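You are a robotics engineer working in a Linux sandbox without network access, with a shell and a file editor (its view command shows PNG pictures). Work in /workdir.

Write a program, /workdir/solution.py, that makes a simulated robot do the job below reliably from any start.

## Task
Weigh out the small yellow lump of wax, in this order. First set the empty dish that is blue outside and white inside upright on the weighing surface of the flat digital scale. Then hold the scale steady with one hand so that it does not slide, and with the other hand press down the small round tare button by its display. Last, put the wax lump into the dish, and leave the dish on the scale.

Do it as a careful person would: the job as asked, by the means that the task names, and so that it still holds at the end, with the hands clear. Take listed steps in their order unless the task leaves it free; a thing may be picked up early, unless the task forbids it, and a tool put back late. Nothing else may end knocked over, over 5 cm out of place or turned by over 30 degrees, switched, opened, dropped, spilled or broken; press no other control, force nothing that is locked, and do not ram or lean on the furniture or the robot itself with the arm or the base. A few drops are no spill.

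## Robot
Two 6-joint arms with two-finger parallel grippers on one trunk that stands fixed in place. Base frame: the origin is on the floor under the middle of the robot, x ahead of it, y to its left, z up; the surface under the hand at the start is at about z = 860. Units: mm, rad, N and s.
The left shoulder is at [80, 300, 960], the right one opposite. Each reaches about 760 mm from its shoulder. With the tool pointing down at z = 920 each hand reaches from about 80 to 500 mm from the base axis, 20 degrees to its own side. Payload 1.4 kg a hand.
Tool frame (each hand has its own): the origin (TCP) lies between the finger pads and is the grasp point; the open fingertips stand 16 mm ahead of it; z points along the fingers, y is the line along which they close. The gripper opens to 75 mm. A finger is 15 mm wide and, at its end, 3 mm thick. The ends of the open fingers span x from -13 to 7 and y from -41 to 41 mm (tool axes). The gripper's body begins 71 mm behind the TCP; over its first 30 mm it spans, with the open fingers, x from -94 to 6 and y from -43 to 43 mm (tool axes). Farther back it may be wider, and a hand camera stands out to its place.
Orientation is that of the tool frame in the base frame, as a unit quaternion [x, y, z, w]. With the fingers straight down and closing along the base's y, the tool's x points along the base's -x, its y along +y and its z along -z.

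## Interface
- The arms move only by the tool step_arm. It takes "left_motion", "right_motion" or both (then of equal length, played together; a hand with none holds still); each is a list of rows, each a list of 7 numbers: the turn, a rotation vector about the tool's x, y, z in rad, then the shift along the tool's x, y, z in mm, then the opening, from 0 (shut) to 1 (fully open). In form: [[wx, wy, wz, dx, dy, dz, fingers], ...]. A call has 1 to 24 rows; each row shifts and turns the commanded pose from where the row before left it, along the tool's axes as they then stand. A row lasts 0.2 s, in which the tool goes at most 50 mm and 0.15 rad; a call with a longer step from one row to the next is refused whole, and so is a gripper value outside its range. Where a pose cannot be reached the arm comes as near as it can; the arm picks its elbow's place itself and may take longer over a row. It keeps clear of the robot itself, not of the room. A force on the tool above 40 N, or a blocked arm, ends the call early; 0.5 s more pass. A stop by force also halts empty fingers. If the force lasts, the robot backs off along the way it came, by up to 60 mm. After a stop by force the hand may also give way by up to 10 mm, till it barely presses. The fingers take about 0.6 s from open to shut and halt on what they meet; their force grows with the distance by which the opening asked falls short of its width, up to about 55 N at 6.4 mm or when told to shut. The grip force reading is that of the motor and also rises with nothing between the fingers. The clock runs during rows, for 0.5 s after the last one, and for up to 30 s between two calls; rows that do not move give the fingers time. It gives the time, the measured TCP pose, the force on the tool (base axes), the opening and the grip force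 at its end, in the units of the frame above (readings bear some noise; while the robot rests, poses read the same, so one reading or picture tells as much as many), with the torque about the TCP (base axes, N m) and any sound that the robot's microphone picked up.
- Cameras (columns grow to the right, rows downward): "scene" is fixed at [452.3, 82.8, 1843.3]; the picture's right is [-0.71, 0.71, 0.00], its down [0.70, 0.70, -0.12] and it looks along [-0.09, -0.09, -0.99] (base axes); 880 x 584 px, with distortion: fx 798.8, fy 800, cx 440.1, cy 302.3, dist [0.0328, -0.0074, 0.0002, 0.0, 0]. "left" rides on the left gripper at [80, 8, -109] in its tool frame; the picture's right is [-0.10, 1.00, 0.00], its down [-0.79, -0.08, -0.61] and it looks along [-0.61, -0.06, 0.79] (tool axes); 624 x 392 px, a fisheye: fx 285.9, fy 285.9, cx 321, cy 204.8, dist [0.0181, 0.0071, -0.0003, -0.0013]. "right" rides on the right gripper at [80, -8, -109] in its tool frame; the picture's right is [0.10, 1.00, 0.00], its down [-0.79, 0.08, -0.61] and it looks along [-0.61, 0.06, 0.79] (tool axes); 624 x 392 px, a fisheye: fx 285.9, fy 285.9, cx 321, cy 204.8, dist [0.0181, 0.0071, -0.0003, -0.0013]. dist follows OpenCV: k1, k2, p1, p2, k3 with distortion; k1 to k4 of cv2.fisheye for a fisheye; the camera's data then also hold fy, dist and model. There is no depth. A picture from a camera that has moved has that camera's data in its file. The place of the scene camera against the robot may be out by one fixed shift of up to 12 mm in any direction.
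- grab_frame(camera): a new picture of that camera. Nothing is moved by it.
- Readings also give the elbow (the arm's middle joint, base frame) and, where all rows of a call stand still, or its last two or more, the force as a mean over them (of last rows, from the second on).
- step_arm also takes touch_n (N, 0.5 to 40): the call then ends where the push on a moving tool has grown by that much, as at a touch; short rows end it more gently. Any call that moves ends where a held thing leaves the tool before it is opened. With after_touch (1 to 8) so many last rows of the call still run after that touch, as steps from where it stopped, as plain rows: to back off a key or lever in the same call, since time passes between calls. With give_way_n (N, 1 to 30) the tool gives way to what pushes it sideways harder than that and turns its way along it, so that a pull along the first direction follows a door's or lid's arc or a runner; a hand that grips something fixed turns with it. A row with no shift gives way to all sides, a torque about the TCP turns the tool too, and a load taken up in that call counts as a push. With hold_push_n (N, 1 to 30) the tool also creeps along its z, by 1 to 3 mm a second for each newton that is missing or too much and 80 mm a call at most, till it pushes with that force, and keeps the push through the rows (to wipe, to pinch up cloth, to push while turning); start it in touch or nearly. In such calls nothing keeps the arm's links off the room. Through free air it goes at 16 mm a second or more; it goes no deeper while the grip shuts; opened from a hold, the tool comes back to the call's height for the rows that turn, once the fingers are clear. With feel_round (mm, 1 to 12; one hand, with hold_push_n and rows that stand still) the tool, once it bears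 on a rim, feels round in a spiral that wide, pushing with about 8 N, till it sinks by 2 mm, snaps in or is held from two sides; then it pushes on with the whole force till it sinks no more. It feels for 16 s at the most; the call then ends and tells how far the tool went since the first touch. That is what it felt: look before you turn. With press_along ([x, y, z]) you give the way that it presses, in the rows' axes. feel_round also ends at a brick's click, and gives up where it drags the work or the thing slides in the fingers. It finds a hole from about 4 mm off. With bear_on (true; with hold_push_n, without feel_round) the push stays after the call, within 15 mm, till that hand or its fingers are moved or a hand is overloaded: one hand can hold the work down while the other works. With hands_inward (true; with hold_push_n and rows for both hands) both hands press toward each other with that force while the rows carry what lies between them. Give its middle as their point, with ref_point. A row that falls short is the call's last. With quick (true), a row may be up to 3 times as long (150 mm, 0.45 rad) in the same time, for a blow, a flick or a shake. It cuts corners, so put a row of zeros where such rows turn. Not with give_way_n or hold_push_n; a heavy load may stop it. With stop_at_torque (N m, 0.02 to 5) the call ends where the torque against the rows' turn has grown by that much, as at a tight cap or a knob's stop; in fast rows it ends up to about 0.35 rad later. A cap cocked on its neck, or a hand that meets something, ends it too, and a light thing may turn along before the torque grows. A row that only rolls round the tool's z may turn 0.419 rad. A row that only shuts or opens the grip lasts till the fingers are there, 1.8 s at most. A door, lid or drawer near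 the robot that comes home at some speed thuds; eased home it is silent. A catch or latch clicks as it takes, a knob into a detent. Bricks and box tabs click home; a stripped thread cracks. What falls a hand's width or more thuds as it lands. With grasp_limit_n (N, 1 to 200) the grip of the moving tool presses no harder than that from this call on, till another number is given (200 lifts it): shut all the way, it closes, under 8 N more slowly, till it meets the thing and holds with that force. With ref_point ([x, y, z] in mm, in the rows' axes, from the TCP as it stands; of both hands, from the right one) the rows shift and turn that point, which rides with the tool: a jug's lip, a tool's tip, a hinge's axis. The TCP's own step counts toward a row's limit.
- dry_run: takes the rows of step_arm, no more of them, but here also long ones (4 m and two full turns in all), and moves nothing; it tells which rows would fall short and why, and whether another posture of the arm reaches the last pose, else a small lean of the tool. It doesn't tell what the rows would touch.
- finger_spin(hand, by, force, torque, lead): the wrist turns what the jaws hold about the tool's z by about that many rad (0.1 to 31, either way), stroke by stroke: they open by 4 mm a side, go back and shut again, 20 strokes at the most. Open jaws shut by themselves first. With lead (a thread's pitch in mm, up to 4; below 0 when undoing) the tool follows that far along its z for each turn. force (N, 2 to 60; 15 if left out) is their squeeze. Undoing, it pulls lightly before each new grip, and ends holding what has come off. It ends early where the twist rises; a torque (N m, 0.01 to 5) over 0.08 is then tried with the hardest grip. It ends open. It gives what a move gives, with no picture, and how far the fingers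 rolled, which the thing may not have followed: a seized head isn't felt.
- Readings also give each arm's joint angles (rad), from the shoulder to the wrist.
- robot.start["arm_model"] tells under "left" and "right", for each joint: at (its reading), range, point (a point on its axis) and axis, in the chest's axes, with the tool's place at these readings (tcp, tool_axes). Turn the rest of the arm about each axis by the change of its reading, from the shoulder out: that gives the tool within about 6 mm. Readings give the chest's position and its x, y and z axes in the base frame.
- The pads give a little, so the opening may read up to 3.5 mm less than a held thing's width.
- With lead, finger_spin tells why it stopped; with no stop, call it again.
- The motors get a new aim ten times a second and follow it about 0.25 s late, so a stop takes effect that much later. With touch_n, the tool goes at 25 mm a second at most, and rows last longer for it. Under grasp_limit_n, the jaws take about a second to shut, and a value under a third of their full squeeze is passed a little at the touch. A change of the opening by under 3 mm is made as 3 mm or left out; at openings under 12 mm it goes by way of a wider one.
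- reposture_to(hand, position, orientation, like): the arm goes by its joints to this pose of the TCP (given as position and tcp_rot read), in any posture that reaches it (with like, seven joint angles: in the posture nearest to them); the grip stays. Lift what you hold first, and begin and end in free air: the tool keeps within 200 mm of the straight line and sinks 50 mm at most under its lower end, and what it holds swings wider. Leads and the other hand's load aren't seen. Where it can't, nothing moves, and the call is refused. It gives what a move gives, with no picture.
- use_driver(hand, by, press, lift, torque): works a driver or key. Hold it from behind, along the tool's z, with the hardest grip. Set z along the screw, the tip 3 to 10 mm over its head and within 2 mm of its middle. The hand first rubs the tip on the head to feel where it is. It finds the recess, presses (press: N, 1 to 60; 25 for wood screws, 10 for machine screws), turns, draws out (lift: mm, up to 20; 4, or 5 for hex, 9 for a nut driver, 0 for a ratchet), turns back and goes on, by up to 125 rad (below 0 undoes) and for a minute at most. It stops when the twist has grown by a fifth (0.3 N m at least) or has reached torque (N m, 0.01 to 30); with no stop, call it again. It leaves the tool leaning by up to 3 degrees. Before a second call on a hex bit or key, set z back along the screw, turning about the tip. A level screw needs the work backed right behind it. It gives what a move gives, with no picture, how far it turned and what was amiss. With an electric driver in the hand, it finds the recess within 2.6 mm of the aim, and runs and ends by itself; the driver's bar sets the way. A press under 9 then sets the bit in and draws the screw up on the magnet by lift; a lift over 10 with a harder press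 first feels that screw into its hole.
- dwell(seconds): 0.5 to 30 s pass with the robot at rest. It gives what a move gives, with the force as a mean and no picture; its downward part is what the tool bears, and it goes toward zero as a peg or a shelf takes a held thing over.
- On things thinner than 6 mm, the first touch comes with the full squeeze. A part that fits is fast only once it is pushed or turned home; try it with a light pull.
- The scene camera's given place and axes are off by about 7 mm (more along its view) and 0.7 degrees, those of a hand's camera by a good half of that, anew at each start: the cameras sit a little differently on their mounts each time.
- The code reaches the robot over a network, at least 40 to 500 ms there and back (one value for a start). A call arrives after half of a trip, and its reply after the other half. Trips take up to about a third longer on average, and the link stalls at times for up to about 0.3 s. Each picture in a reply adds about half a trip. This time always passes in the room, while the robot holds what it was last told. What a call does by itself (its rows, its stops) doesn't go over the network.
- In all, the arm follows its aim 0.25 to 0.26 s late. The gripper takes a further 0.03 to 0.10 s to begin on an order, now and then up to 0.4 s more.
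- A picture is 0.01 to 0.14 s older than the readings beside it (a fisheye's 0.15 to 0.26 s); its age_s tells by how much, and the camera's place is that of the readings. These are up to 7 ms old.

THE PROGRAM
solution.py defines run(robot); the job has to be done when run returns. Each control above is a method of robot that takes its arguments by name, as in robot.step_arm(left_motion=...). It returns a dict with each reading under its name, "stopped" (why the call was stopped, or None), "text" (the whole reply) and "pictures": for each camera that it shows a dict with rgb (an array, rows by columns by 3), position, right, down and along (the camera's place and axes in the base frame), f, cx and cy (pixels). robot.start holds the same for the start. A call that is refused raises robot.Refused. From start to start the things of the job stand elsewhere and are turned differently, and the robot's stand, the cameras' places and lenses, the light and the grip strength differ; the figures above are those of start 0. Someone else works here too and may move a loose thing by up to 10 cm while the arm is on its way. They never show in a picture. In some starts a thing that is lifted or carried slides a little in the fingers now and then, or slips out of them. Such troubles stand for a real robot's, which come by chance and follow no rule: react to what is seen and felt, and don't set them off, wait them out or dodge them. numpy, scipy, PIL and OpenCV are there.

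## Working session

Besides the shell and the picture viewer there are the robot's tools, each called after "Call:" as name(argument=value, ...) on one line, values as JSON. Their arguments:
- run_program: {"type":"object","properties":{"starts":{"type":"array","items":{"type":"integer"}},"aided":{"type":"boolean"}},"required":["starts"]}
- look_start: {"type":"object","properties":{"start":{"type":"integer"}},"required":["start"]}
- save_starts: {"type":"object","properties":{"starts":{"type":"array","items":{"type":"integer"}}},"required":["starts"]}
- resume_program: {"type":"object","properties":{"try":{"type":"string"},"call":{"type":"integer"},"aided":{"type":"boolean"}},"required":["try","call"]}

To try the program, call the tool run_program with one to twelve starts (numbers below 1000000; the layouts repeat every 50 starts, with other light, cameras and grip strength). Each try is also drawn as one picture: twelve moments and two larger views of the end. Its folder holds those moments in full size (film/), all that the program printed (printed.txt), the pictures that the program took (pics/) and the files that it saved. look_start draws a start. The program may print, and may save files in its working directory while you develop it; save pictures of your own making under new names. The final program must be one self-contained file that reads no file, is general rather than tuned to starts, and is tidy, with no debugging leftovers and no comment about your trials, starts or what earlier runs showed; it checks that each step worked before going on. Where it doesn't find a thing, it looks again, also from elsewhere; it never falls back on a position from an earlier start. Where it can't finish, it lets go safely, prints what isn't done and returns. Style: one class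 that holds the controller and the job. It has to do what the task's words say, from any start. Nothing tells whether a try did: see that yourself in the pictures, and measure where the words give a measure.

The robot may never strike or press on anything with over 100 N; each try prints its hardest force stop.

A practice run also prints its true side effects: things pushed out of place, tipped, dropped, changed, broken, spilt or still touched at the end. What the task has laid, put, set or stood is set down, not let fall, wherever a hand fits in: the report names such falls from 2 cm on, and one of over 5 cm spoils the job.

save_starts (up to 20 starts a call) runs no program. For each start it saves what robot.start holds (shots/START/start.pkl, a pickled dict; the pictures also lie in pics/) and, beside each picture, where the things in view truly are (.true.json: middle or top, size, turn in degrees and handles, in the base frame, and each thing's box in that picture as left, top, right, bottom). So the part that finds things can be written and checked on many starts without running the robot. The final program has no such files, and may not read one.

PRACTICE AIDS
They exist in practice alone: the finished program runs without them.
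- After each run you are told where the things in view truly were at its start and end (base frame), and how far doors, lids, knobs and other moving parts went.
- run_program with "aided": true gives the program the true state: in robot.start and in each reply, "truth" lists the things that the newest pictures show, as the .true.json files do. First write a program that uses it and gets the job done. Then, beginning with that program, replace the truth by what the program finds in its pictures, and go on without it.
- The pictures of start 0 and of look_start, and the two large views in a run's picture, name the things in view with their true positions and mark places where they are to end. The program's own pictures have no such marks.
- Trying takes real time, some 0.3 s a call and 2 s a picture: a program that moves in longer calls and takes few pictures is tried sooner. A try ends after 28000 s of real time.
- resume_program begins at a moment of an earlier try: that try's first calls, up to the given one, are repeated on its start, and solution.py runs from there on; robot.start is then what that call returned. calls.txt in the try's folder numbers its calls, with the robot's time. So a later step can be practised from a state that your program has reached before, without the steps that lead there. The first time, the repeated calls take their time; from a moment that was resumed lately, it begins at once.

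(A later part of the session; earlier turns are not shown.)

```bash
cd /workdir && sed -n 420,800p solution.py
```

```text
    def score(crowd):
        gap, visible = gaps(crowd)
        return np.where(visible, np.maximum(1 - gap / reach, 0), 0.3).mean(1) - 0.003 * np.sum(crowd ** 2, 1)

    random = np.random.default_rng(0)
    results = []
    for _ in range(1 if view.tip is None else 3):
        crowd, slots = random.normal(size=(1500, 6)), slots_at(np.zeros(6))
        for reach, size, rounds in ((12, 250, 10), (7, 150, 14), (4, 80, 16), (2.5, 40, 30)):
            crowd, mark = evolve(score, crowd, size, rounds, random)
            slots = slots_at(crowd[0]) if reach <= 4 else slots
        results.append((mark, crowd[:1], slots))
    mark, best, slots = max(results, key=lambda result: result[0])
    gap, visible = gaps(best)
    x = best[0] * spread
    lean = turn(x[3:] * [1, 1, 0])
    righted = SimpleNamespace(**{**vars(view), "at": pivot + (view.at - pivot) @ lean, "axes": lean.T @ view.axes})
    return SimpleNamespace(at=guess.at + x[:3], yaw=guess.yaw + x[5], cant=cant, mark=mark, view=righted,
                           share=np.sum((gap < 1.5) & visible) / max(visible.sum(), 0.45 * visible.size),
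                           pixels=lambda points: pixels(best, points)[0])


def balanced(view):
    """The picture's logarithmic colours, with the pale table as zero."""
    log = np.log(cv2.GaussianBlur(view.rgb.astype(np.float32), (0, 0), 0.8) + 12)
    unclipped = log[view.rgb.max(2) < 252]
    return log - np.median(unclipped[unclipped[:, 2] >= np.percentile(unclipped[:, 2], 85)], 0)


def has_dish_colours(view, dish):
    """White inside, and some blue on the rim or the outer wall."""
    colours = balanced(view)

    def on_rings(*rings):
        pixels = dish.pixels(np.vstack([outline(z * UP, [r, r], r, 3)[0] for r, z in rings]))
        return sample(colours, pixels)[seen(view, pixels)]

    inside, outside = on_rings((16, 0), (24, 0), (30, 0), (35, 0)), on_rings((41.5, 0), (43, 0), (41, -4), (39, -9))
    if len(inside) < 15 or len(outside) < 20:
        return False
    r, g, b = np.median(inside, 0)
    coolest = -0.25 if seen_flat(view, dish.at) else 0.0  # In a flat view, windows may outshine the table.
    white = g > -1.0 and coolest < r - b < 0.35 and abs(g - (r + b) / 2) < 0.1
    return white and r - b - np.percentile(outside[:, 0] - outside[:, 2], 5) > 0.15


def support(view, scale, point, height):
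    """The height of what a thing so high, seen at this point, stands on: the scale or the table."""
    glass = TABLE_Z + SCALE_HEIGHT
    return glass if scale and beyond_scale(scale, at_height(view, point, glass + height)) == 0 else TABLE_Z


def settled(view, kind, thing, scale=None):
    """The thing, moved along the line of sight until it stands on its support."""
    thing.at = at_height(view, thing.at, support(view, scale, thing.at, kind.height) + kind.height)
    return thing


def cants(scale, place):
    """How a dish may stand at a place: level or, close beside the scale, also leaning on its edge."""
    if not scale or not 5 < beyond_scale(scale, place) < 60:
        return [LEVEL]
    inner = np.r_[SCALE_HALF - SCALE_CORNER, np.inf]
    outward = unit(place - spot_on(scale, np.clip(local_to(scale, place), -inner, inner)))
    return np.outer(np.radians([0, 14, 26, 38, 50]), np.cross(UP, outward))


def find(view, kind, guess=None, scale=None):
    """The scale or the dish: near the guess if it is clearly there, else wherever the picture shows it."""
    def fits(guesses, share):
        things = [fit(view, kind, each, cant) for each in guesses for cant in cants(scale, each.at)]
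        return [thing for thing in things if thing.share > share and (kind is SCALE or has_dish_colours(view, thing))]

    things = fits([guess], 0.55) if guess else []
    if all(thing.share < 0.75 for thing in things):
        guesses = [settled(view, kind, each, scale) for each in sweep(view, kind, 3)]
        things += fits(guesses, 0.5 if kind is DISH and view.tip is None else 0.65)
    return max(things, key=lambda thing: thing.mark, default=None)


def find_wax(view, z, near, within, whole=True):
    """The yellow blob of the lump's size (or a sliver of it) nearest to a place, with its middle at height z."""
    smallest, palest = ((7, 11), 0.26) if whole else ((2.5, 8), 0.22)
    r, g, b = cv2.split(balanced(view))
    yellow, hue = np.minimum(r, g + 0.05) - b, (r - g) / np.maximum(r - b, 0.01)
    labels, _ = ndimage.label(ndimage.binary_fill_holes((yellow > 0.2) & (hue < 0.3)))
    circle = outline(np.zeros(3), [1, 1], 1, 0.25)[0][:, :2]
    lumps = []
    for label, box in enumerate(ndimage.find_objects(labels), 1):
        rows, columns = np.argwhere(labels[box] == label).T + [[box[0].start], [box[1].start]]
        if len(rows) < 20 or np.median(yellow[rows, columns]) < palest or np.median(hue[rows, columns]) > 0.24:
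            continue
        middle = np.array([columns.mean(), rows.mean()])
        sight = rays(view, middle)[0]
        pixel = abs((z - view.at[2]) / sight[2]) / view.focal[0]
        size = 4 * np.sqrt(np.abs(np.linalg.eigvalsh(np.cov(columns, rows)))) * pixel
        around = sample(r - b, middle + circle * 2 * np.sqrt(len(rows) / np.pi))
        if sight[2] < 0 and all(size > smallest) and size[1] < 28 and np.percentile(around, 65) < 0.28:
            middle[1] = min(middle[1], rows.max() - 5.5 / pixel)  # Something may hide its near side.
            lumps.append(SimpleNamespace(at=at_height(view, view.at + rays(view, middle)[0], z), yaw=0.0))
    lumps = [lump for lump in lumps if apart(lump.at, near) < within and lump.at[0] < FARTHEST]
    return min(lumps, key=lambda lump: apart(lump.at, near), default=None)


def text_width(view, scale):
    """How wide the writing on the display is, or None if it cannot be made out."""
    x, y = np.meshgrid(np.arange(-27.5, 28, 0.5), np.arange(-7.5, 8, 0.5))
    pixels = scale.pixels(DISPLAY + np.stack([x, y, 0 * x], -1).reshape(-1, 3)).reshape(*x.shape, 2)
    if seen(view, pixels).mean() < 0.97:
        return None
    face = cv2.GaussianBlur(sample(view.rgb.astype(np.float32).mean(2), pixels), (0, 0), 1)
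    ink = np.sort(1 - face / np.maximum(ndimage.grey_closing(face, (31, 25)), 1), 0)[-10:].mean(0)
    width = np.ptp(x[0, ink >= 0.5 * ink.max()])
    return width if ink.max() > 0.15 and width > ZERO_WIDTH[0] else None


# ---------------------------------------------------------------- the robot

class Weigher:
    """Moves both arms and does the job. A step that goes wrong raises RuntimeError and is tried anew."""

    def __init__(self, robot):
        self.robot = robot
        self.reading = robot.start
        self.arms = {hand: read_arm(robot.start, hand) for hand in HANDS}
        self.opening = dict.fromkeys(HANDS, 1.0)
        self.lag = {hand: np.zeros(6) for hand in HANDS}
        self.softness = dict.fromkeys(HANDS, 0.0)
        self.shift = dict.fromkeys(HANDS)
        self.load = dict.fromkeys(HANDS)
        self.scale = self.dish = self.wax = self.display = None
        self.mishaps = []
        self.pressed = False
        self.press_force = 5
        self.leeway = 22.0
        for hand in HANDS:
            self.hand_view(hand, robot.start["pictures"][hand])

    # Readings and moves

    def pose(self, hand):
        return (np.array(self.reading[f"{hand}_position"], float),
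                Rotation.from_quat(self.reading[f"{hand}_tcp_rot"]).as_matrix())

    def joints(self, hand):
        return np.array(self.reading[f"{hand}_joint angles"])[self.arms[hand].used]

    def gap(self, hand):
        return self.reading[f"{hand}_finger_gap"]

    def fingertip(self, hand):
        tcp, axes = self.pose(hand)
        return tcp + axes @ FINGERTIP[0]

    def reach(self, hand, place):
        return apart(place, self.arms[hand].pivots[0])

    def sag(self, hand, place):
        """How much lower than read the fingertips truly are at a place, judged by their touch on the scale."""
        return self.softness[hand] * self.reach(hand, place) ** 2

    def play(self, hand, rows, **settings):
        """Play the rows; gives False if they were cut short because a held thing settled in the fingers."""
        rows = [[*map(float, row), self.opening[hand]] for row in rows]
        for first in range(0, len(rows), 24):
            self.reading = self.robot.step_arm(**{f"{hand}_motion": rows[first:first + 24]}, **settings)
            stop = self.reading["stopped"]
            if stop and "held thing" in stop and self.gap(hand) > 1:
                return False
            if stop:
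                raise RuntimeError(f"the {hand} hand was stopped ({stop})")
        return True

    def grip(self, hand, gap, **settings):
        self.opening[hand] = min(gap / 75, 1.0)
        self.play(hand, np.zeros((4, 6)), **settings)

    def trail(self, hand, change, tcp):
        """Note how the joints trail their command after turning by that much; the shoulder does so more far out."""
        most = BACKLASH * [1, self.reach(hand, tcp) / 500, 1, 1, 1, 1]
        self.lag[hand] = np.clip(self.lag[hand] + 6 * change, -most, most)
        return self.lag[hand]

    def way(self, hand, tcp, axes, shares):
        """Poses along the straight line to a pose, with the tool turning as its joints can turn it."""
        arm = self.arms[hand]
        here, turned = self.pose(hand)
        first, last = inverse(arm, np.array([here, tcp]), np.array([turned, axes]), lever=40.0)[0]
        return here + np.outer(shares, tcp - here), forward(arm, first + np.outer(shares, last - first))[1]

    def rows_to(self, hand, tcp, axes, pace):
        """Rows for a straight, eased move, kept within the arm's reach and led by the joints' backlash."""
        arm = self.arms[hand]
        here, turned = self.pose(hand)
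        _, frames = self.way(hand, tcp, axes, np.linspace(0, 1, 9))
        twist = length(turn_of(frames[:-1].transpose(0, 2, 1) @ frames[1:])).sum()
        count = int(max(length(tcp - here) / pace, twist / 0.1) * 1.4) + 2
        line, frames = self.way(hand, tcp, axes, (1 - np.cos(np.linspace(0, np.pi, count + 1))) / 2)
        joints, _ = inverse(arm, line, frames, lever=40.0)
        if length(forward(arm, joints)[0] - line).max() > 12:
            raise RuntimeError(f"the way leads out of the {hand} arm's reach")
        lag = self.lag[hand]
        leads = [self.trail(hand, change, place) - lag for change, place in zip(np.diff(joints, axis=0), line[1:])]
        places, frames = forward(arm, joints[1:] + leads)[:2]
        back = np.concatenate([[turned], frames[:-1]]).transpose(0, 2, 1)
        turns = turn_of(back @ frames)
        shifts = (back @ np.diff(places, axis=0, prepend=[here])[..., None])[..., 0]
        turns *= 0.14 / np.maximum(length(turns), 0.14)[:, None]
        shifts *= 48 / np.maximum(length(shifts), 48)[:, None]
        return np.vstack([np.c_[turns, shifts], np.zeros(6)])

    def move(self, hand, tcp, axes=None, within=12.0, pace=30.0):
        """Go to a pose, and make up for the soft joints until the readings are near it."""
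        axes = self.pose(hand)[1] if axes is None else axes
        for _ in range(4):
            self.play(hand, self.rows_to(hand, tcp, axes, pace))
            here = self.pose(hand)[0]
            if apart(here, tcp) < within and abs(here[2] - tcp[2]) < max(within, 6):
                return
        if length(here - tcp) > within + 12:
            raise RuntimeError(f"the {hand} hand does not get to its place")

    def rise(self, hand, height, within=6.0):
        self.move(hand, self.pose(hand)[0] + height * UP, within=within, pace=15.0)

    def bear_down(self, hand, force, expected, way=-UP, **settings):
        """Sink onto what lies about the expected distance along the way, and push on it."""
        (start, axes), joints = self.pose(hand), self.joints(hand)
        rows, along = np.zeros((10 + int(expected / 3), 6)), [float(part) for part in way @ axes]
        for _ in range(2):
            if self.play(hand, rows, hold_push_n=force, press_along=along, **settings):
                break
        self.trail(hand, self.joints(hand) - joints, start)
        if (self.pose(hand)[0] - start) @ way > expected + 22:
            raise RuntimeError(f"the {hand} hand found nothing under it")

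    def park(self, hand):
        """Lift the hand clear and take it to its side of the table, out of the scene camera's way."""
        tcp, axes = self.pose(hand)
        side = np.array([300.0, 520.0 * HANDS[hand], TABLE_Z + 105])
        if apart(tcp, side) > 30:
            if tcp[2] < TABLE_Z + 85:
                self.move(hand, tcp + (TABLE_Z + 95 - tcp[2]) * (UP + axes[:, 2] / axes[2, 2]) / 2)
            self.move(hand, side, tool_axes(40 * HANDS[hand], 12, 0, 0))

    # Choosing postures

    def heading(self, hand, spot):
        x, y, _ = spot - self.arms[hand].pivots[0]
        return np.degrees(np.arctan2(y, x))

    def room(self, balls, radii):
        """Free space round each ball: to the table, and to the scale and the dish."""
        z = balls[..., 2]
        things = np.full(z.shape, np.inf)
        if self.scale:
            things = np.hypot(beyond_scale(self.scale, balls), np.maximum(z - TABLE_Z - SCALE_HEIGHT, 0))
        if self.dish:
            over = np.maximum(z - self.dish.at[2], 0)
            things = np.minimum(things, np.hypot(np.maximum(apart(balls, self.dish.at) - DISH_RADIUS, 0), over))
        return z - TABLE_Z - radii, things - radii

    def postures(self, hand, tcp, axes, gap=0.0, cost=0.0, free_fingers=False):
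        """Rate poses: within reach with some to spare, upright, with a steep view and room for the hand."""
        arm = self.arms[hand]
        joints, miss = inverse(arm, tcp, axes)
        _, spare = inverse(arm, tcp + 15 * UP + 8 * unit((tcp - arm.pivots[0]) * [1, 1, 0]), axes)
        balls, radii = arm_balls(arm, joints, gap)
        table, things = self.room(balls, radii)
        fingers = 2 * len(FINGER_BALLS)
        room = np.c_[table[:, fingers:], things[:, 0 if free_fingers else fingers:]].min(1)
        sight = np.degrees(np.arccos(np.clip(axes[:, 2] @ unit(BODY_BALLS[-1, :3] - FINGERTIP[0]), -1, 1)))
        cost = (cost + 20 * miss + 4 * spare + 4 * np.abs(joints - self.joints(hand))[:, 4:].sum(1)
                + np.maximum(np.degrees(slant(axes)) - 15, 0) + 0.6 * np.maximum(sight - 30, 0)
                + 3 * np.maximum(22 - room, 0) + np.minimum(room, 0) ** 2)
        for place, turned in self.mishaps:  # What keeps failing in one posture is tried in another.
            cost += 10 * (apart(tcp, place) < 120) * np.maximum(0.8 - length(turn_of(axes @ turned.T)), 0)
        return [SimpleNamespace(tcp=tcp[i], axes=axes[i], balls=balls[i], radii=radii, cost=cost[i])
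                for i in np.argsort(cost)]

    def rim_posture(self, hand, rim, cant=LEVEL, slack=(0,)):
        """One finger inside the dish's near wall and one outside; the dish may stand nearer by the slack."""
        swing, tilt, nearer = options(range(-30, 31, 10), np.arange(WALL_SLOPE, 59, 2), slack)
        heading = self.heading(hand, rim) + swing
        ahead = turn(np.outer(np.radians(heading), UP))[:, :, 0] @ turn(cant).T
        axes = tool_axes(heading, tilt, 0, 90 * HANDS[hand])
        tcp = rim - ahead * (DISH_RADIUS + nearer[:, None]) - axes @ RIM_GRIP
        return self.postures(hand, tcp, axes, 42, 0.3 * nearer + 0.1 * abs(swing) + 120 * abs(ahead[:, 2]))[0]

    def pinch_posture(self, hand, ground, gap, in_dish=False):
        """Both fingertips on the ground, on either side of a place. Tilted ahead, less of the pads comes low."""
        swing, tilt = options(range(-120, 121, 10), range(0 if in_dish else -24, 47, 3))
        axes = tool_axes(self.heading(hand, ground) + swing, tilt, 0, 0)
        tcp = ground - (axes @ PINCH) * [1, 1, 0] - np.outer((axes[:, 2] @ FINGERTIP.T).min(1), UP)
        return self.postures(hand, tcp, axes, gap, 0.3 * np.maximum(tilt, 0), free_fingers=not in_dish)[0]

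    def poke_postures(self, hand, spot, short=0.0):
        """The shut fingers' lowest edge on a place, or pointing at it from so far short of it."""
        tilt, lean, roll = options(range(10, 46, 5), range(-30, 31, 10), range(-90, 91, 30))
        axes = tool_axes(self.heading(hand, spot), tilt, lean, roll)
        return self.postures(hand, spot - lowest_edge(axes) - short * axes[:, :, 2], axes)

    def two_hand_postures(self, holder, presser):
        """Postures for holding the scale and pressing its button that keep the hands well apart."""
        holds = self.poke_postures(holder, spot_on(self.scale, HOLD))[:120]
        presses = self.poke_postures(presser, spot_on(self.scale, BUTTON))[:120]
        others = np.array([[press.balls + rise * UP for rise in (0, 30, 60)] for press in presses])
        pairs = []
        for hold in holds:
            between = length(others[..., None, :] - hold.balls) - hold.radii - hold.radii[:, None]
            crowding = 4 * np.maximum(40 - between.min((1, 2, 3)), 0)
            costs = 0.7 * hold.cost + crowding + [press.cost for press in presses]
            pairs.append((costs.min(), hold, presses[costs.argmin()]))
        return min(pairs, key=lambda pair: pair[0])[1:]

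    # Looking

    def hand_view(self, hand, picture):
        view = make_view(picture)
        tcp, axes = self.pose(hand)
        if self.shift[hand] is None and self.gap(hand) > 35:
            self.shift[hand] = camera_shift(view, tcp, axes, self.gap(hand))
        if self.shift[hand] is not None:
            view.at += axes @ self.shift[hand]
        hide_fingers(view, tcp, axes, self.gap(hand))
        view.tip = self.fingertip(hand)
        return view

    def look(self, camera):
        picture = self.robot.grab_frame(camera=camera)["pictures"][camera]
        view = self.hand_view(camera, picture) if camera in HANDS else make_view(picture)
        for hand in HANDS.keys() - {camera}:
            balls, radii = arm_balls(self.arms[hand], self.joints(hand)[None], self.gap(hand))
            for ball, radius in zip(balls[0], radii):
                if (ball - view.at) @ view.axes[:, 2] > 0:
                    size = radius * view.focal[0] / max(length(ball - view.at), radius)
                    cv2.circle(view.free, tuple(int(p) for p in project(view, ball)), int(size), 0, -1)
        return view

    def peek(self, x, y):
        """Point the nearer hand at a place from well above it, for a picture."""
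        hand = "left" if y > 0 else "right"
        posture = self.poke_postures(hand, np.array([x, y, TABLE_Z + 20]), short=140.0)[0]
        self.grip(hand, 75)
        self.move(hand, posture.tcp, posture.axes)
        view = self.look(hand)
        self.park(hand)
        return view

    def views(self):
        """The scene camera's view, then the hands' views: first of the scale's parts, then of all the table."""
        yield self.look("scene")
        lookouts, parts = list(LOOKOUTS), [PAN, DISPLAY]
        while lookouts:
            yield self.peek(*(spot_on(self.scale, parts.pop(0))[:2] if self.scale and parts else lookouts.pop(0)))

    def see_wax(self, view):
        wax = find_wax(view, TABLE_Z + 20, self.scale.at if self.scale else np.array([550.0, -100.0, TABLE_Z]), 420)
        if wax:
            wax.in_dish = self.dish and apart(at_height(view, wax.at, self.dish.at[2]), self.dish.at) < DISH_RADIUS - 4
            wax.ground = (self.dish.at[2] - DISH_DEPTH if wax.in_dish
                          else support(view, self.scale, wax.at, WAX_HEIGHT / 2))
            wax.at = at_height(view, wax.at, wax.ground + WAX_HEIGHT / 2)
        return wax

    def survey(self, *wanted):
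        """Find everything afresh, looking from more places until the wanted things have been seen."""
        self.scale = self.dish = self.wax = self.display = None
        for view in self.views():
            scale = find(view, SCALE, self.scale)
            if scale:
                self.scale, self.display = settled(view, SCALE, scale), text_width(view, scale) or self.display
            dish = find(view, DISH, self.dish, self.scale)
            if dish:
                self.dish = settled(view, DISH, dish, self.scale)
            self.wax = self.see_wax(view) or self.wax
            missing = [name for name in wanted if getattr(self, name) is None]
            if not missing:
                return
        raise RuntimeError(f"cannot see the {' or the '.join(missing)}")
```

```bash
cd /workdir && sed -n 800,1069p solution.py; cat dev/chk.py; cat dev/us.py
```

```text
        raise RuntimeError(f"cannot see the {' or the '.join(missing)}")

    def locate(self, view, kind, guess):
        thing = find(view, kind, guess, self.scale if kind is DISH else None)
        if thing is None or apart(thing.at, guess.at) > 140:
            raise RuntimeError(f"the hand cannot see the {'scale' if kind is SCALE else 'dish'}")
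        return thing

    def sight_wax(self, view, near, whole=True):
        """The lump near a place, if it shows. Seen flat on the mirroring glass, the scale tells how far off it is."""
        on_scale = self.wax.ground > TABLE_Z
        scale = on_scale and find(view, SCALE, self.scale)
        if scale:
            view, near = scale.view, spot_on(scale, np.r_[local_to(self.scale, self.wax.at)[:2], WAX_HEIGHT / 2])
        wax = find_wax(view, near[2], near, 160 if whole else 30, whole)
        if wax and on_scale and seen_flat(view, near):
            ahead = unit((wax.at - view.at) * [1, 1, 0])
            wax.at += ahead * ((near - wax.at) @ ahead)
        return wax

    def locate_wax(self, view, guess):
        wax = self.sight_wax(view, guess.at) or self.sight_wax(view, guess.at, whole=False)
        if wax is None:
            raise RuntimeError("the hand cannot see the wax")
        return wax

    def locate_scale_with_dish(self, view, guess):
        scale = self.locate(view, SCALE, guess)
        expected = spot_on(scale, local_to(self.scale, self.dish.at))
        dish = find(view, DISH, SimpleNamespace(at=expected, yaw=0.0), scale)
        clear = dish and dish.share > 0.75 and apart(dish.at, expected) < 130
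        if (clear and not on_pan(dish, scale, within=46.0)) or apart(scale.at, self.scale.at) > 55:
            raise RuntimeError("the scale or the dish was moved")
        return scale

    def close_in(self, hand, thing, plan, locate):
        """Hover over a thing and look, then again from lower down; gives the posture for where it is."""
        def hover(height):
            back = posture.axes[:, 2] / posture.axes[2, 2]
            self.move(hand, posture.tcp + height * back, posture.axes, within=8.0)
            found = locate(self.look(hand), thing)
            return found, found.at - thing.at

        posture = plan(thing)
        for _ in range(3):
            thing, change = hover(70)
            steady = length(change[:2]) < 35
            if steady:  # Then the change is the scene camera's error, which all things share.
                for known in filter(None, (self.scale, self.dish, self.wax)):
                    known.at = known.at + change * [1, 1, 0]
            before, posture = posture, plan(thing)
            if steady and length(turn_of(posture.axes.T @ before.axes)) < 0.6:
                thing, change = hover(30)
                posture.tcp = posture.tcp + change
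                if length(change[:2]) < 25:
                    return thing, posture
                break
        raise RuntimeError("a thing was moved as the hand came near")

    # Handling

    def take(self, hand, name, force, widths):
        self.grip(hand, 0, grasp_limit_n=force)
        if not widths[0] < self.gap(hand) < widths[1]:
            self.grip(hand, self.gap(hand) + 20)
            raise RuntimeError(f"the {hand} hand missed the {name}")
        tcp, axes = self.pose(hand)
        self.load[hand] = SimpleNamespace(name=name, width=self.gap(hand), thinnest=widths[0], droop=0.0,
                                          tcp=tcp, axes=axes)

    def holds(self, hand):
        return self.load[hand] and self.gap(hand) > self.load[hand].thinnest

    def carry(self, hand, tcp, axes=None, within=8.0):
        """Go in short stages, which keeps a low load at its height, and make sure that it is still there."""
        (here, turned), load = self.pose(hand), self.load[hand]
        axes = turned if axes is None else axes
        shares = np.linspace(0, 1, int(apart(here, tcp) / 70) + 2)[1:]
        for share, place, frame in zip(shares, *self.way(hand, tcp + load.droop * UP, axes, shares)):
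            self.move(hand, place, frame, within if share == 1 else 8.0, pace=16.0)
            if not self.holds(hand):
                raise RuntimeError(f"the {load.name} slipped out of the {hand} hand")
            if load.name == "dish" and not load.droop and self.gap(hand) > load.width + 2:
                print("Trouble: the dish slid in the fingers.")
                load.droop = DISH_DROOP
                self.rise(hand, load.droop)
                return self.carry(hand, tcp, axes, within)

    def set_down(self, hand, drop):
        self.bear_down(hand, 1, drop + self.load[hand].droop)
        self.grip(hand, self.gap(hand) + 15)
        self.load[hand] = None

    def withdraw(self):
        """Put back whatever is still held, and take both hands away."""
        for hand in sorted(HANDS, key=lambda hand: -self.pose(hand)[0][2]):
            if self.holds(hand):
                self.grip(hand, 0)
            if self.holds(hand):
                origin = self.load[hand]
                self.carry(hand, np.r_[origin.tcp[:2], self.pose(hand)[0][2] - origin.droop], origin.axes)
                self.carry(hand, origin.tcp + 15 * UP)
                self.set_down(hand, 15)
            self.load[hand] = None
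            self.park(hand)

    def let_go(self):
        """Lower whatever could not be put back straight down, and release it there."""
        for hand in filter(self.holds, HANDS):
            with suppress(RuntimeError, self.robot.Refused):
                self.set_down(hand, self.pose(hand)[0][2] - TABLE_Z)
                self.park(hand)

    # The job

    def take_dish(self, hand):
        """Slide the fingers over the dish's wall till the outer one meets the ground, check, and shut them."""
        self.grip(hand, 42)
        dish, posture = self.close_in(hand, self.dish, lambda dish: self.rim_posture(hand, dish.at, dish.cant),
                                      lambda view, dish: self.locate(view, DISH, dish))
        along = posture.axes[:, 2]
        self.move(hand, posture.tcp - 22 * along, posture.axes, within=3.0)
        self.bear_down(hand, 1, 26, way=along)
        dish = self.locate(self.look(hand), DISH, dish)
        rim = dish.at - turn(dish.cant) @ unit(along * [1, 1, 0]) * DISH_RADIUS
        tcp, axes = self.pose(hand)
        if np.abs((rim - tcp) @ axes - RIM_GRIP).max() > 16:
            raise RuntimeError("the dish's wall is not between the fingers")
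        self.take(hand, "dish", 12, (1, 20))

    def place_dish(self):
        def onto_pan(hand, scale):
            return self.rim_posture(hand, spot_on(scale, PAN) + DISH_HEIGHT * UP, slack=(0, 8, 16))

        hand = min(HANDS, key=lambda hand: self.rim_posture(hand, self.dish.at, self.dish.cant).cost
                   + onto_pan(hand, self.scale).cost)
        self.take_dish(hand)

        (tcp, axes), scale = self.pose(hand), self.scale
        dip = DISH_RADIUS * max(slant(axes) - slant(onto_pan(hand, scale).axes), 0)
        tcp = tcp + (TABLE_Z + SCALE_HEIGHT + DISH_HEIGHT + 20 + dip - self.dish.at[2]) * UP
        self.carry(hand, tcp, within=4.0)
        for _ in range(4):
            posture = onto_pan(hand, scale)
            self.carry(hand, np.r_[posture.tcp[:2], tcp[2]], posture.axes)
            before, scale = scale, self.locate(self.look(hand), SCALE, scale)
            if apart(scale.at, before.at) < 8:
                self.leeway = min(self.leeway + 6, 38)
                return self.set_down(hand, 20 + dip)
        raise RuntimeError("the dish does not come over the weighing surface")

    def poke(self, hand, axes, point, scale, force, **settings):
        """Push the shut fingers on a point of the scale; gives the scale as this hand saw it."""
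        def plan(scale):
            return SimpleNamespace(tcp=spot_on(scale, point) - lowest_edge(axes), axes=axes)

        self.grip(hand, 0, grasp_limit_n=25)
        scale, _ = self.close_in(hand, scale, plan, self.locate_scale_with_dish)
        self.move(hand, plan(scale).tcp + 12 * UP, axes, within=2.5, pace=10.0)
        self.bear_down(hand, force, 12, **settings)
        tcp, axes = self.pose(hand)
        sag = np.clip(tip_height(tcp, axes) - TABLE_Z - SCALE_HEIGHT, -6, 13)
        self.softness[hand] = sag / max(self.reach(hand, tcp), 400) ** 2
        return scale

    def tare(self):
        holder, presser = HANDS if spot_on(self.scale, HOLD)[1] > spot_on(self.scale, BUTTON)[1] else reversed(HANDS)
        hold, press = self.two_hand_postures(holder, presser)
        scale = self.poke(holder, hold.axes, HOLD, self.scale, 6, bear_on=True)
        scale.at[2] = self.scale.at[2]
        self.poke(presser, press.axes, BUTTON, scale, self.press_force)
        self.pressed = True
        self.press_force = min(self.press_force + 2, 11)
        self.rise(presser, 30)
        self.robot.dwell(seconds=1.0)

    def take_wax(self, hand):
        """Set the fingertips down round the lump, check from there that it lies between the pads, and pinch it."""
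        def plan(wax):
            return self.pinch_posture(hand, wax.at - WAX_HEIGHT / 2 * UP, 40)

        self.grip(hand, 40)
        expected = SimpleNamespace(at=self.wax.at + self.sag(hand, self.wax.at) * UP)
        wax, posture = self.close_in(hand, expected, plan, self.locate_wax)
        over = posture.tcp + 16 * UP
        for allowed in (2.5, 2.5, 3.0, 3.5, 4.0):
            self.move(hand, over, posture.axes, within=2.5, pace=10.0)
            over = self.pose(hand)[0]
            self.bear_down(hand, 1, 16)
            self.grip(hand, 27)
            tcp, axes = self.pose(hand)
            wax = self.sight_wax(self.look(hand), np.r_[wax.at[:2], tip_height(tcp, axes)]) or wax
            off = (wax.at - tcp - axes @ PINCH) * [1, 1, 0]
            if abs(np.cross(off, axes[:, 1])[2]) < allowed and abs(off @ axes[:, 1]) < 5:
                self.take(hand, "wax", 8, (5, 24))
                self.carry(hand, tcp + 12 * UP)
                return self.grip(hand, 0)
            if length(off) > 30:
                break
            over = np.r_[(over + off)[:2], tcp[2] + 14]
            self.grip(hand, 40)
            self.rise(hand, 14)
        raise RuntimeError("the wax is not between the fingers")

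    def place_wax(self):
        def into_dish(hand):
            return self.pinch_posture(hand, self.dish.at - DISH_DEPTH * UP, 20, in_dish=True)

        hand = min(HANDS, key=lambda hand: self.pinch_posture(hand, self.wax.at, 40).cost + into_dish(hand).cost)
        self.take_wax(hand)

        origin = self.load[hand]
        sinks = self.sag(hand, self.dish.at) - (tip_height(origin.tcp, origin.axes) - self.wax.ground)
        tcp = origin.tcp + (TABLE_Z + SCALE_HEIGHT + 18 - self.wax.ground) * UP
        self.carry(hand, tcp, within=4.0)
        posture = into_dish(hand)
        way = (posture.tcp - tcp) * [1, 1, 0]
        tcp = tcp + unit(way) * max(length(way) - 85, 0) + max(sinks, 0) * UP
        self.carry(hand, tcp, posture.axes)
        self.carry(hand, tcp + DISH_HEIGHT * UP, posture.axes, within=6.0)
        dish, over = self.dish, np.r_[posture.tcp[:2], tcp[2] + DISH_HEIGHT]
        for _ in range(4):
            self.carry(hand, over, posture.axes, within=6.0)
            view = self.look(hand)
            before, dish = dish, self.locate(view, DISH, dish)
            scale = find(view, SCALE, self.scale)
            if scale and not on_pan(dish, scale, within=46.0):
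                raise RuntimeError("the dish was moved")
            posture.tcp = posture.tcp + dish.at - before.at
            if apart(dish.at, before.at) < 10:
                self.carry(hand, posture.tcp + 13 * UP, posture.axes, within=4.0)
                return self.set_down(hand, 13)
            over = posture.tcp + (DISH_DEPTH + 16) * UP
        raise RuntimeError("the wax does not come over the dish")

    def steps_done(self):
        """How many of the steps hold, as the cameras show it now."""
        self.survey("scale", "dish", *(("display", "wax") if self.pressed else ()))
        filled = self.pressed and self.wax.in_dish
        if not on_pan(self.dish, self.scale, within=48.0 if filled else 38.0 if self.pressed else self.leeway):
            self.pressed = filled
            return 0
        if filled:
            return 3
        return 2 if self.pressed and self.display < ZERO_WIDTH[1] else 1

    def run(self):
        done, troubles = 0, 0
        for rounds_left in reversed(range(22)):
            try:
                self.withdraw()
                for hand in HANDS:
                    if self.shift[hand] is None:
                        self.peek(560, 250 * HANDS[hand])
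                done = self.steps_done()
                if done == len(STEPS) or troubles > 9 or not rounds_left:
                    break
                (self.place_dish, self.tare, self.place_wax)[done]()
            except (RuntimeError, self.robot.Refused) as trouble:
                print(f"Trouble: {trouble}.")
                self.mishaps += map(self.pose, HANDS)
                troubles += 1
                if troubles > 12:
                    break
        self.let_go()
        print("Not done: " + "; ".join(STEPS[done:]) + "." if STEPS[done:] else "The wax is weighed out.")


def run(robot):
    Weigher(robot).run()
import sys,glob,re,os,cv2,numpy as np
rows=[]
runs=sorted(glob.glob('runs/'+sys.argv[1]+'*'))[int(sys.argv[2]):int(sys.argv[3])]
for run in runs:
    calls=[l.split() for l in open(run+'/calls.txt')]
    k=[i for i,c in enumerate(calls) if c[3]=='dwell'][-1]
    n=sum(c[3]=='grab_frame' for c in calls[:k])
    pics=[p for p in sorted(glob.glob(run+'/pics/*.png')) if not os.path.basename(p).startswith('000')]
    scenes=[p for p in pics if 'scene' in p]
    before=[p for p in pics[:n] if 'scene' in p][-1]
    after=[p for p in pics[n:] if 'scene' in p][0]
    t=float(calls[k][1])
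    film=min(glob.glob(run+'/film/*.png'),key=lambda p:abs(int(re.search(r'_(\d+)s',p)[1])-(t-4)))
    ims=[]
    for p in (before,pics[n-1],film,scenes[-1]):
        im=cv2.resize(cv2.imread(p),(480,310),interpolation=cv2.INTER_AREA)
        cv2.putText(im,run.split('_')[-1]+' '+os.path.basename(p)+(' press %.0f'%(t-4) if p==film else ''),(4,16),0,0.5,(0,0,255),2)
        ims.append(im)
    rows.append(np.hstack(ims))
cv2.imwrite('viz/'+sys.argv[4],np.vstack(rows))
import sys,cv2,glob,os,numpy as np,json
ims=[]
for spec in sys.argv[1:]:
    pre,a,b=spec.split(':');run=sorted(glob.glob('runs/'+pre+'*'))[0]
    for f in sorted(glob.glob(run+'/pics/*.png')):
        n=int(os.path.basename(f)[:3])
        if int(a)<=n<=int(b):
            im=cv2.imread(f)
            im=cv2.resize(im,(380,280),interpolation=cv2.INTER_AREA) if 'scene' in f else im[20:300,130:510].copy()
            cv2.putText(im,'%s %s'%(pre[9:],os.path.basename(f)[:5]),(4,16),0,0.5,(0,0,255),2);ims.append(im)
while len(ims)%5: ims.append(ims[0]*0)
cv2.imwrite('viz/a.png',np.vstack([np.hstack(ims[i:i+5]) for i in range(0,len(ims),5)]))
```

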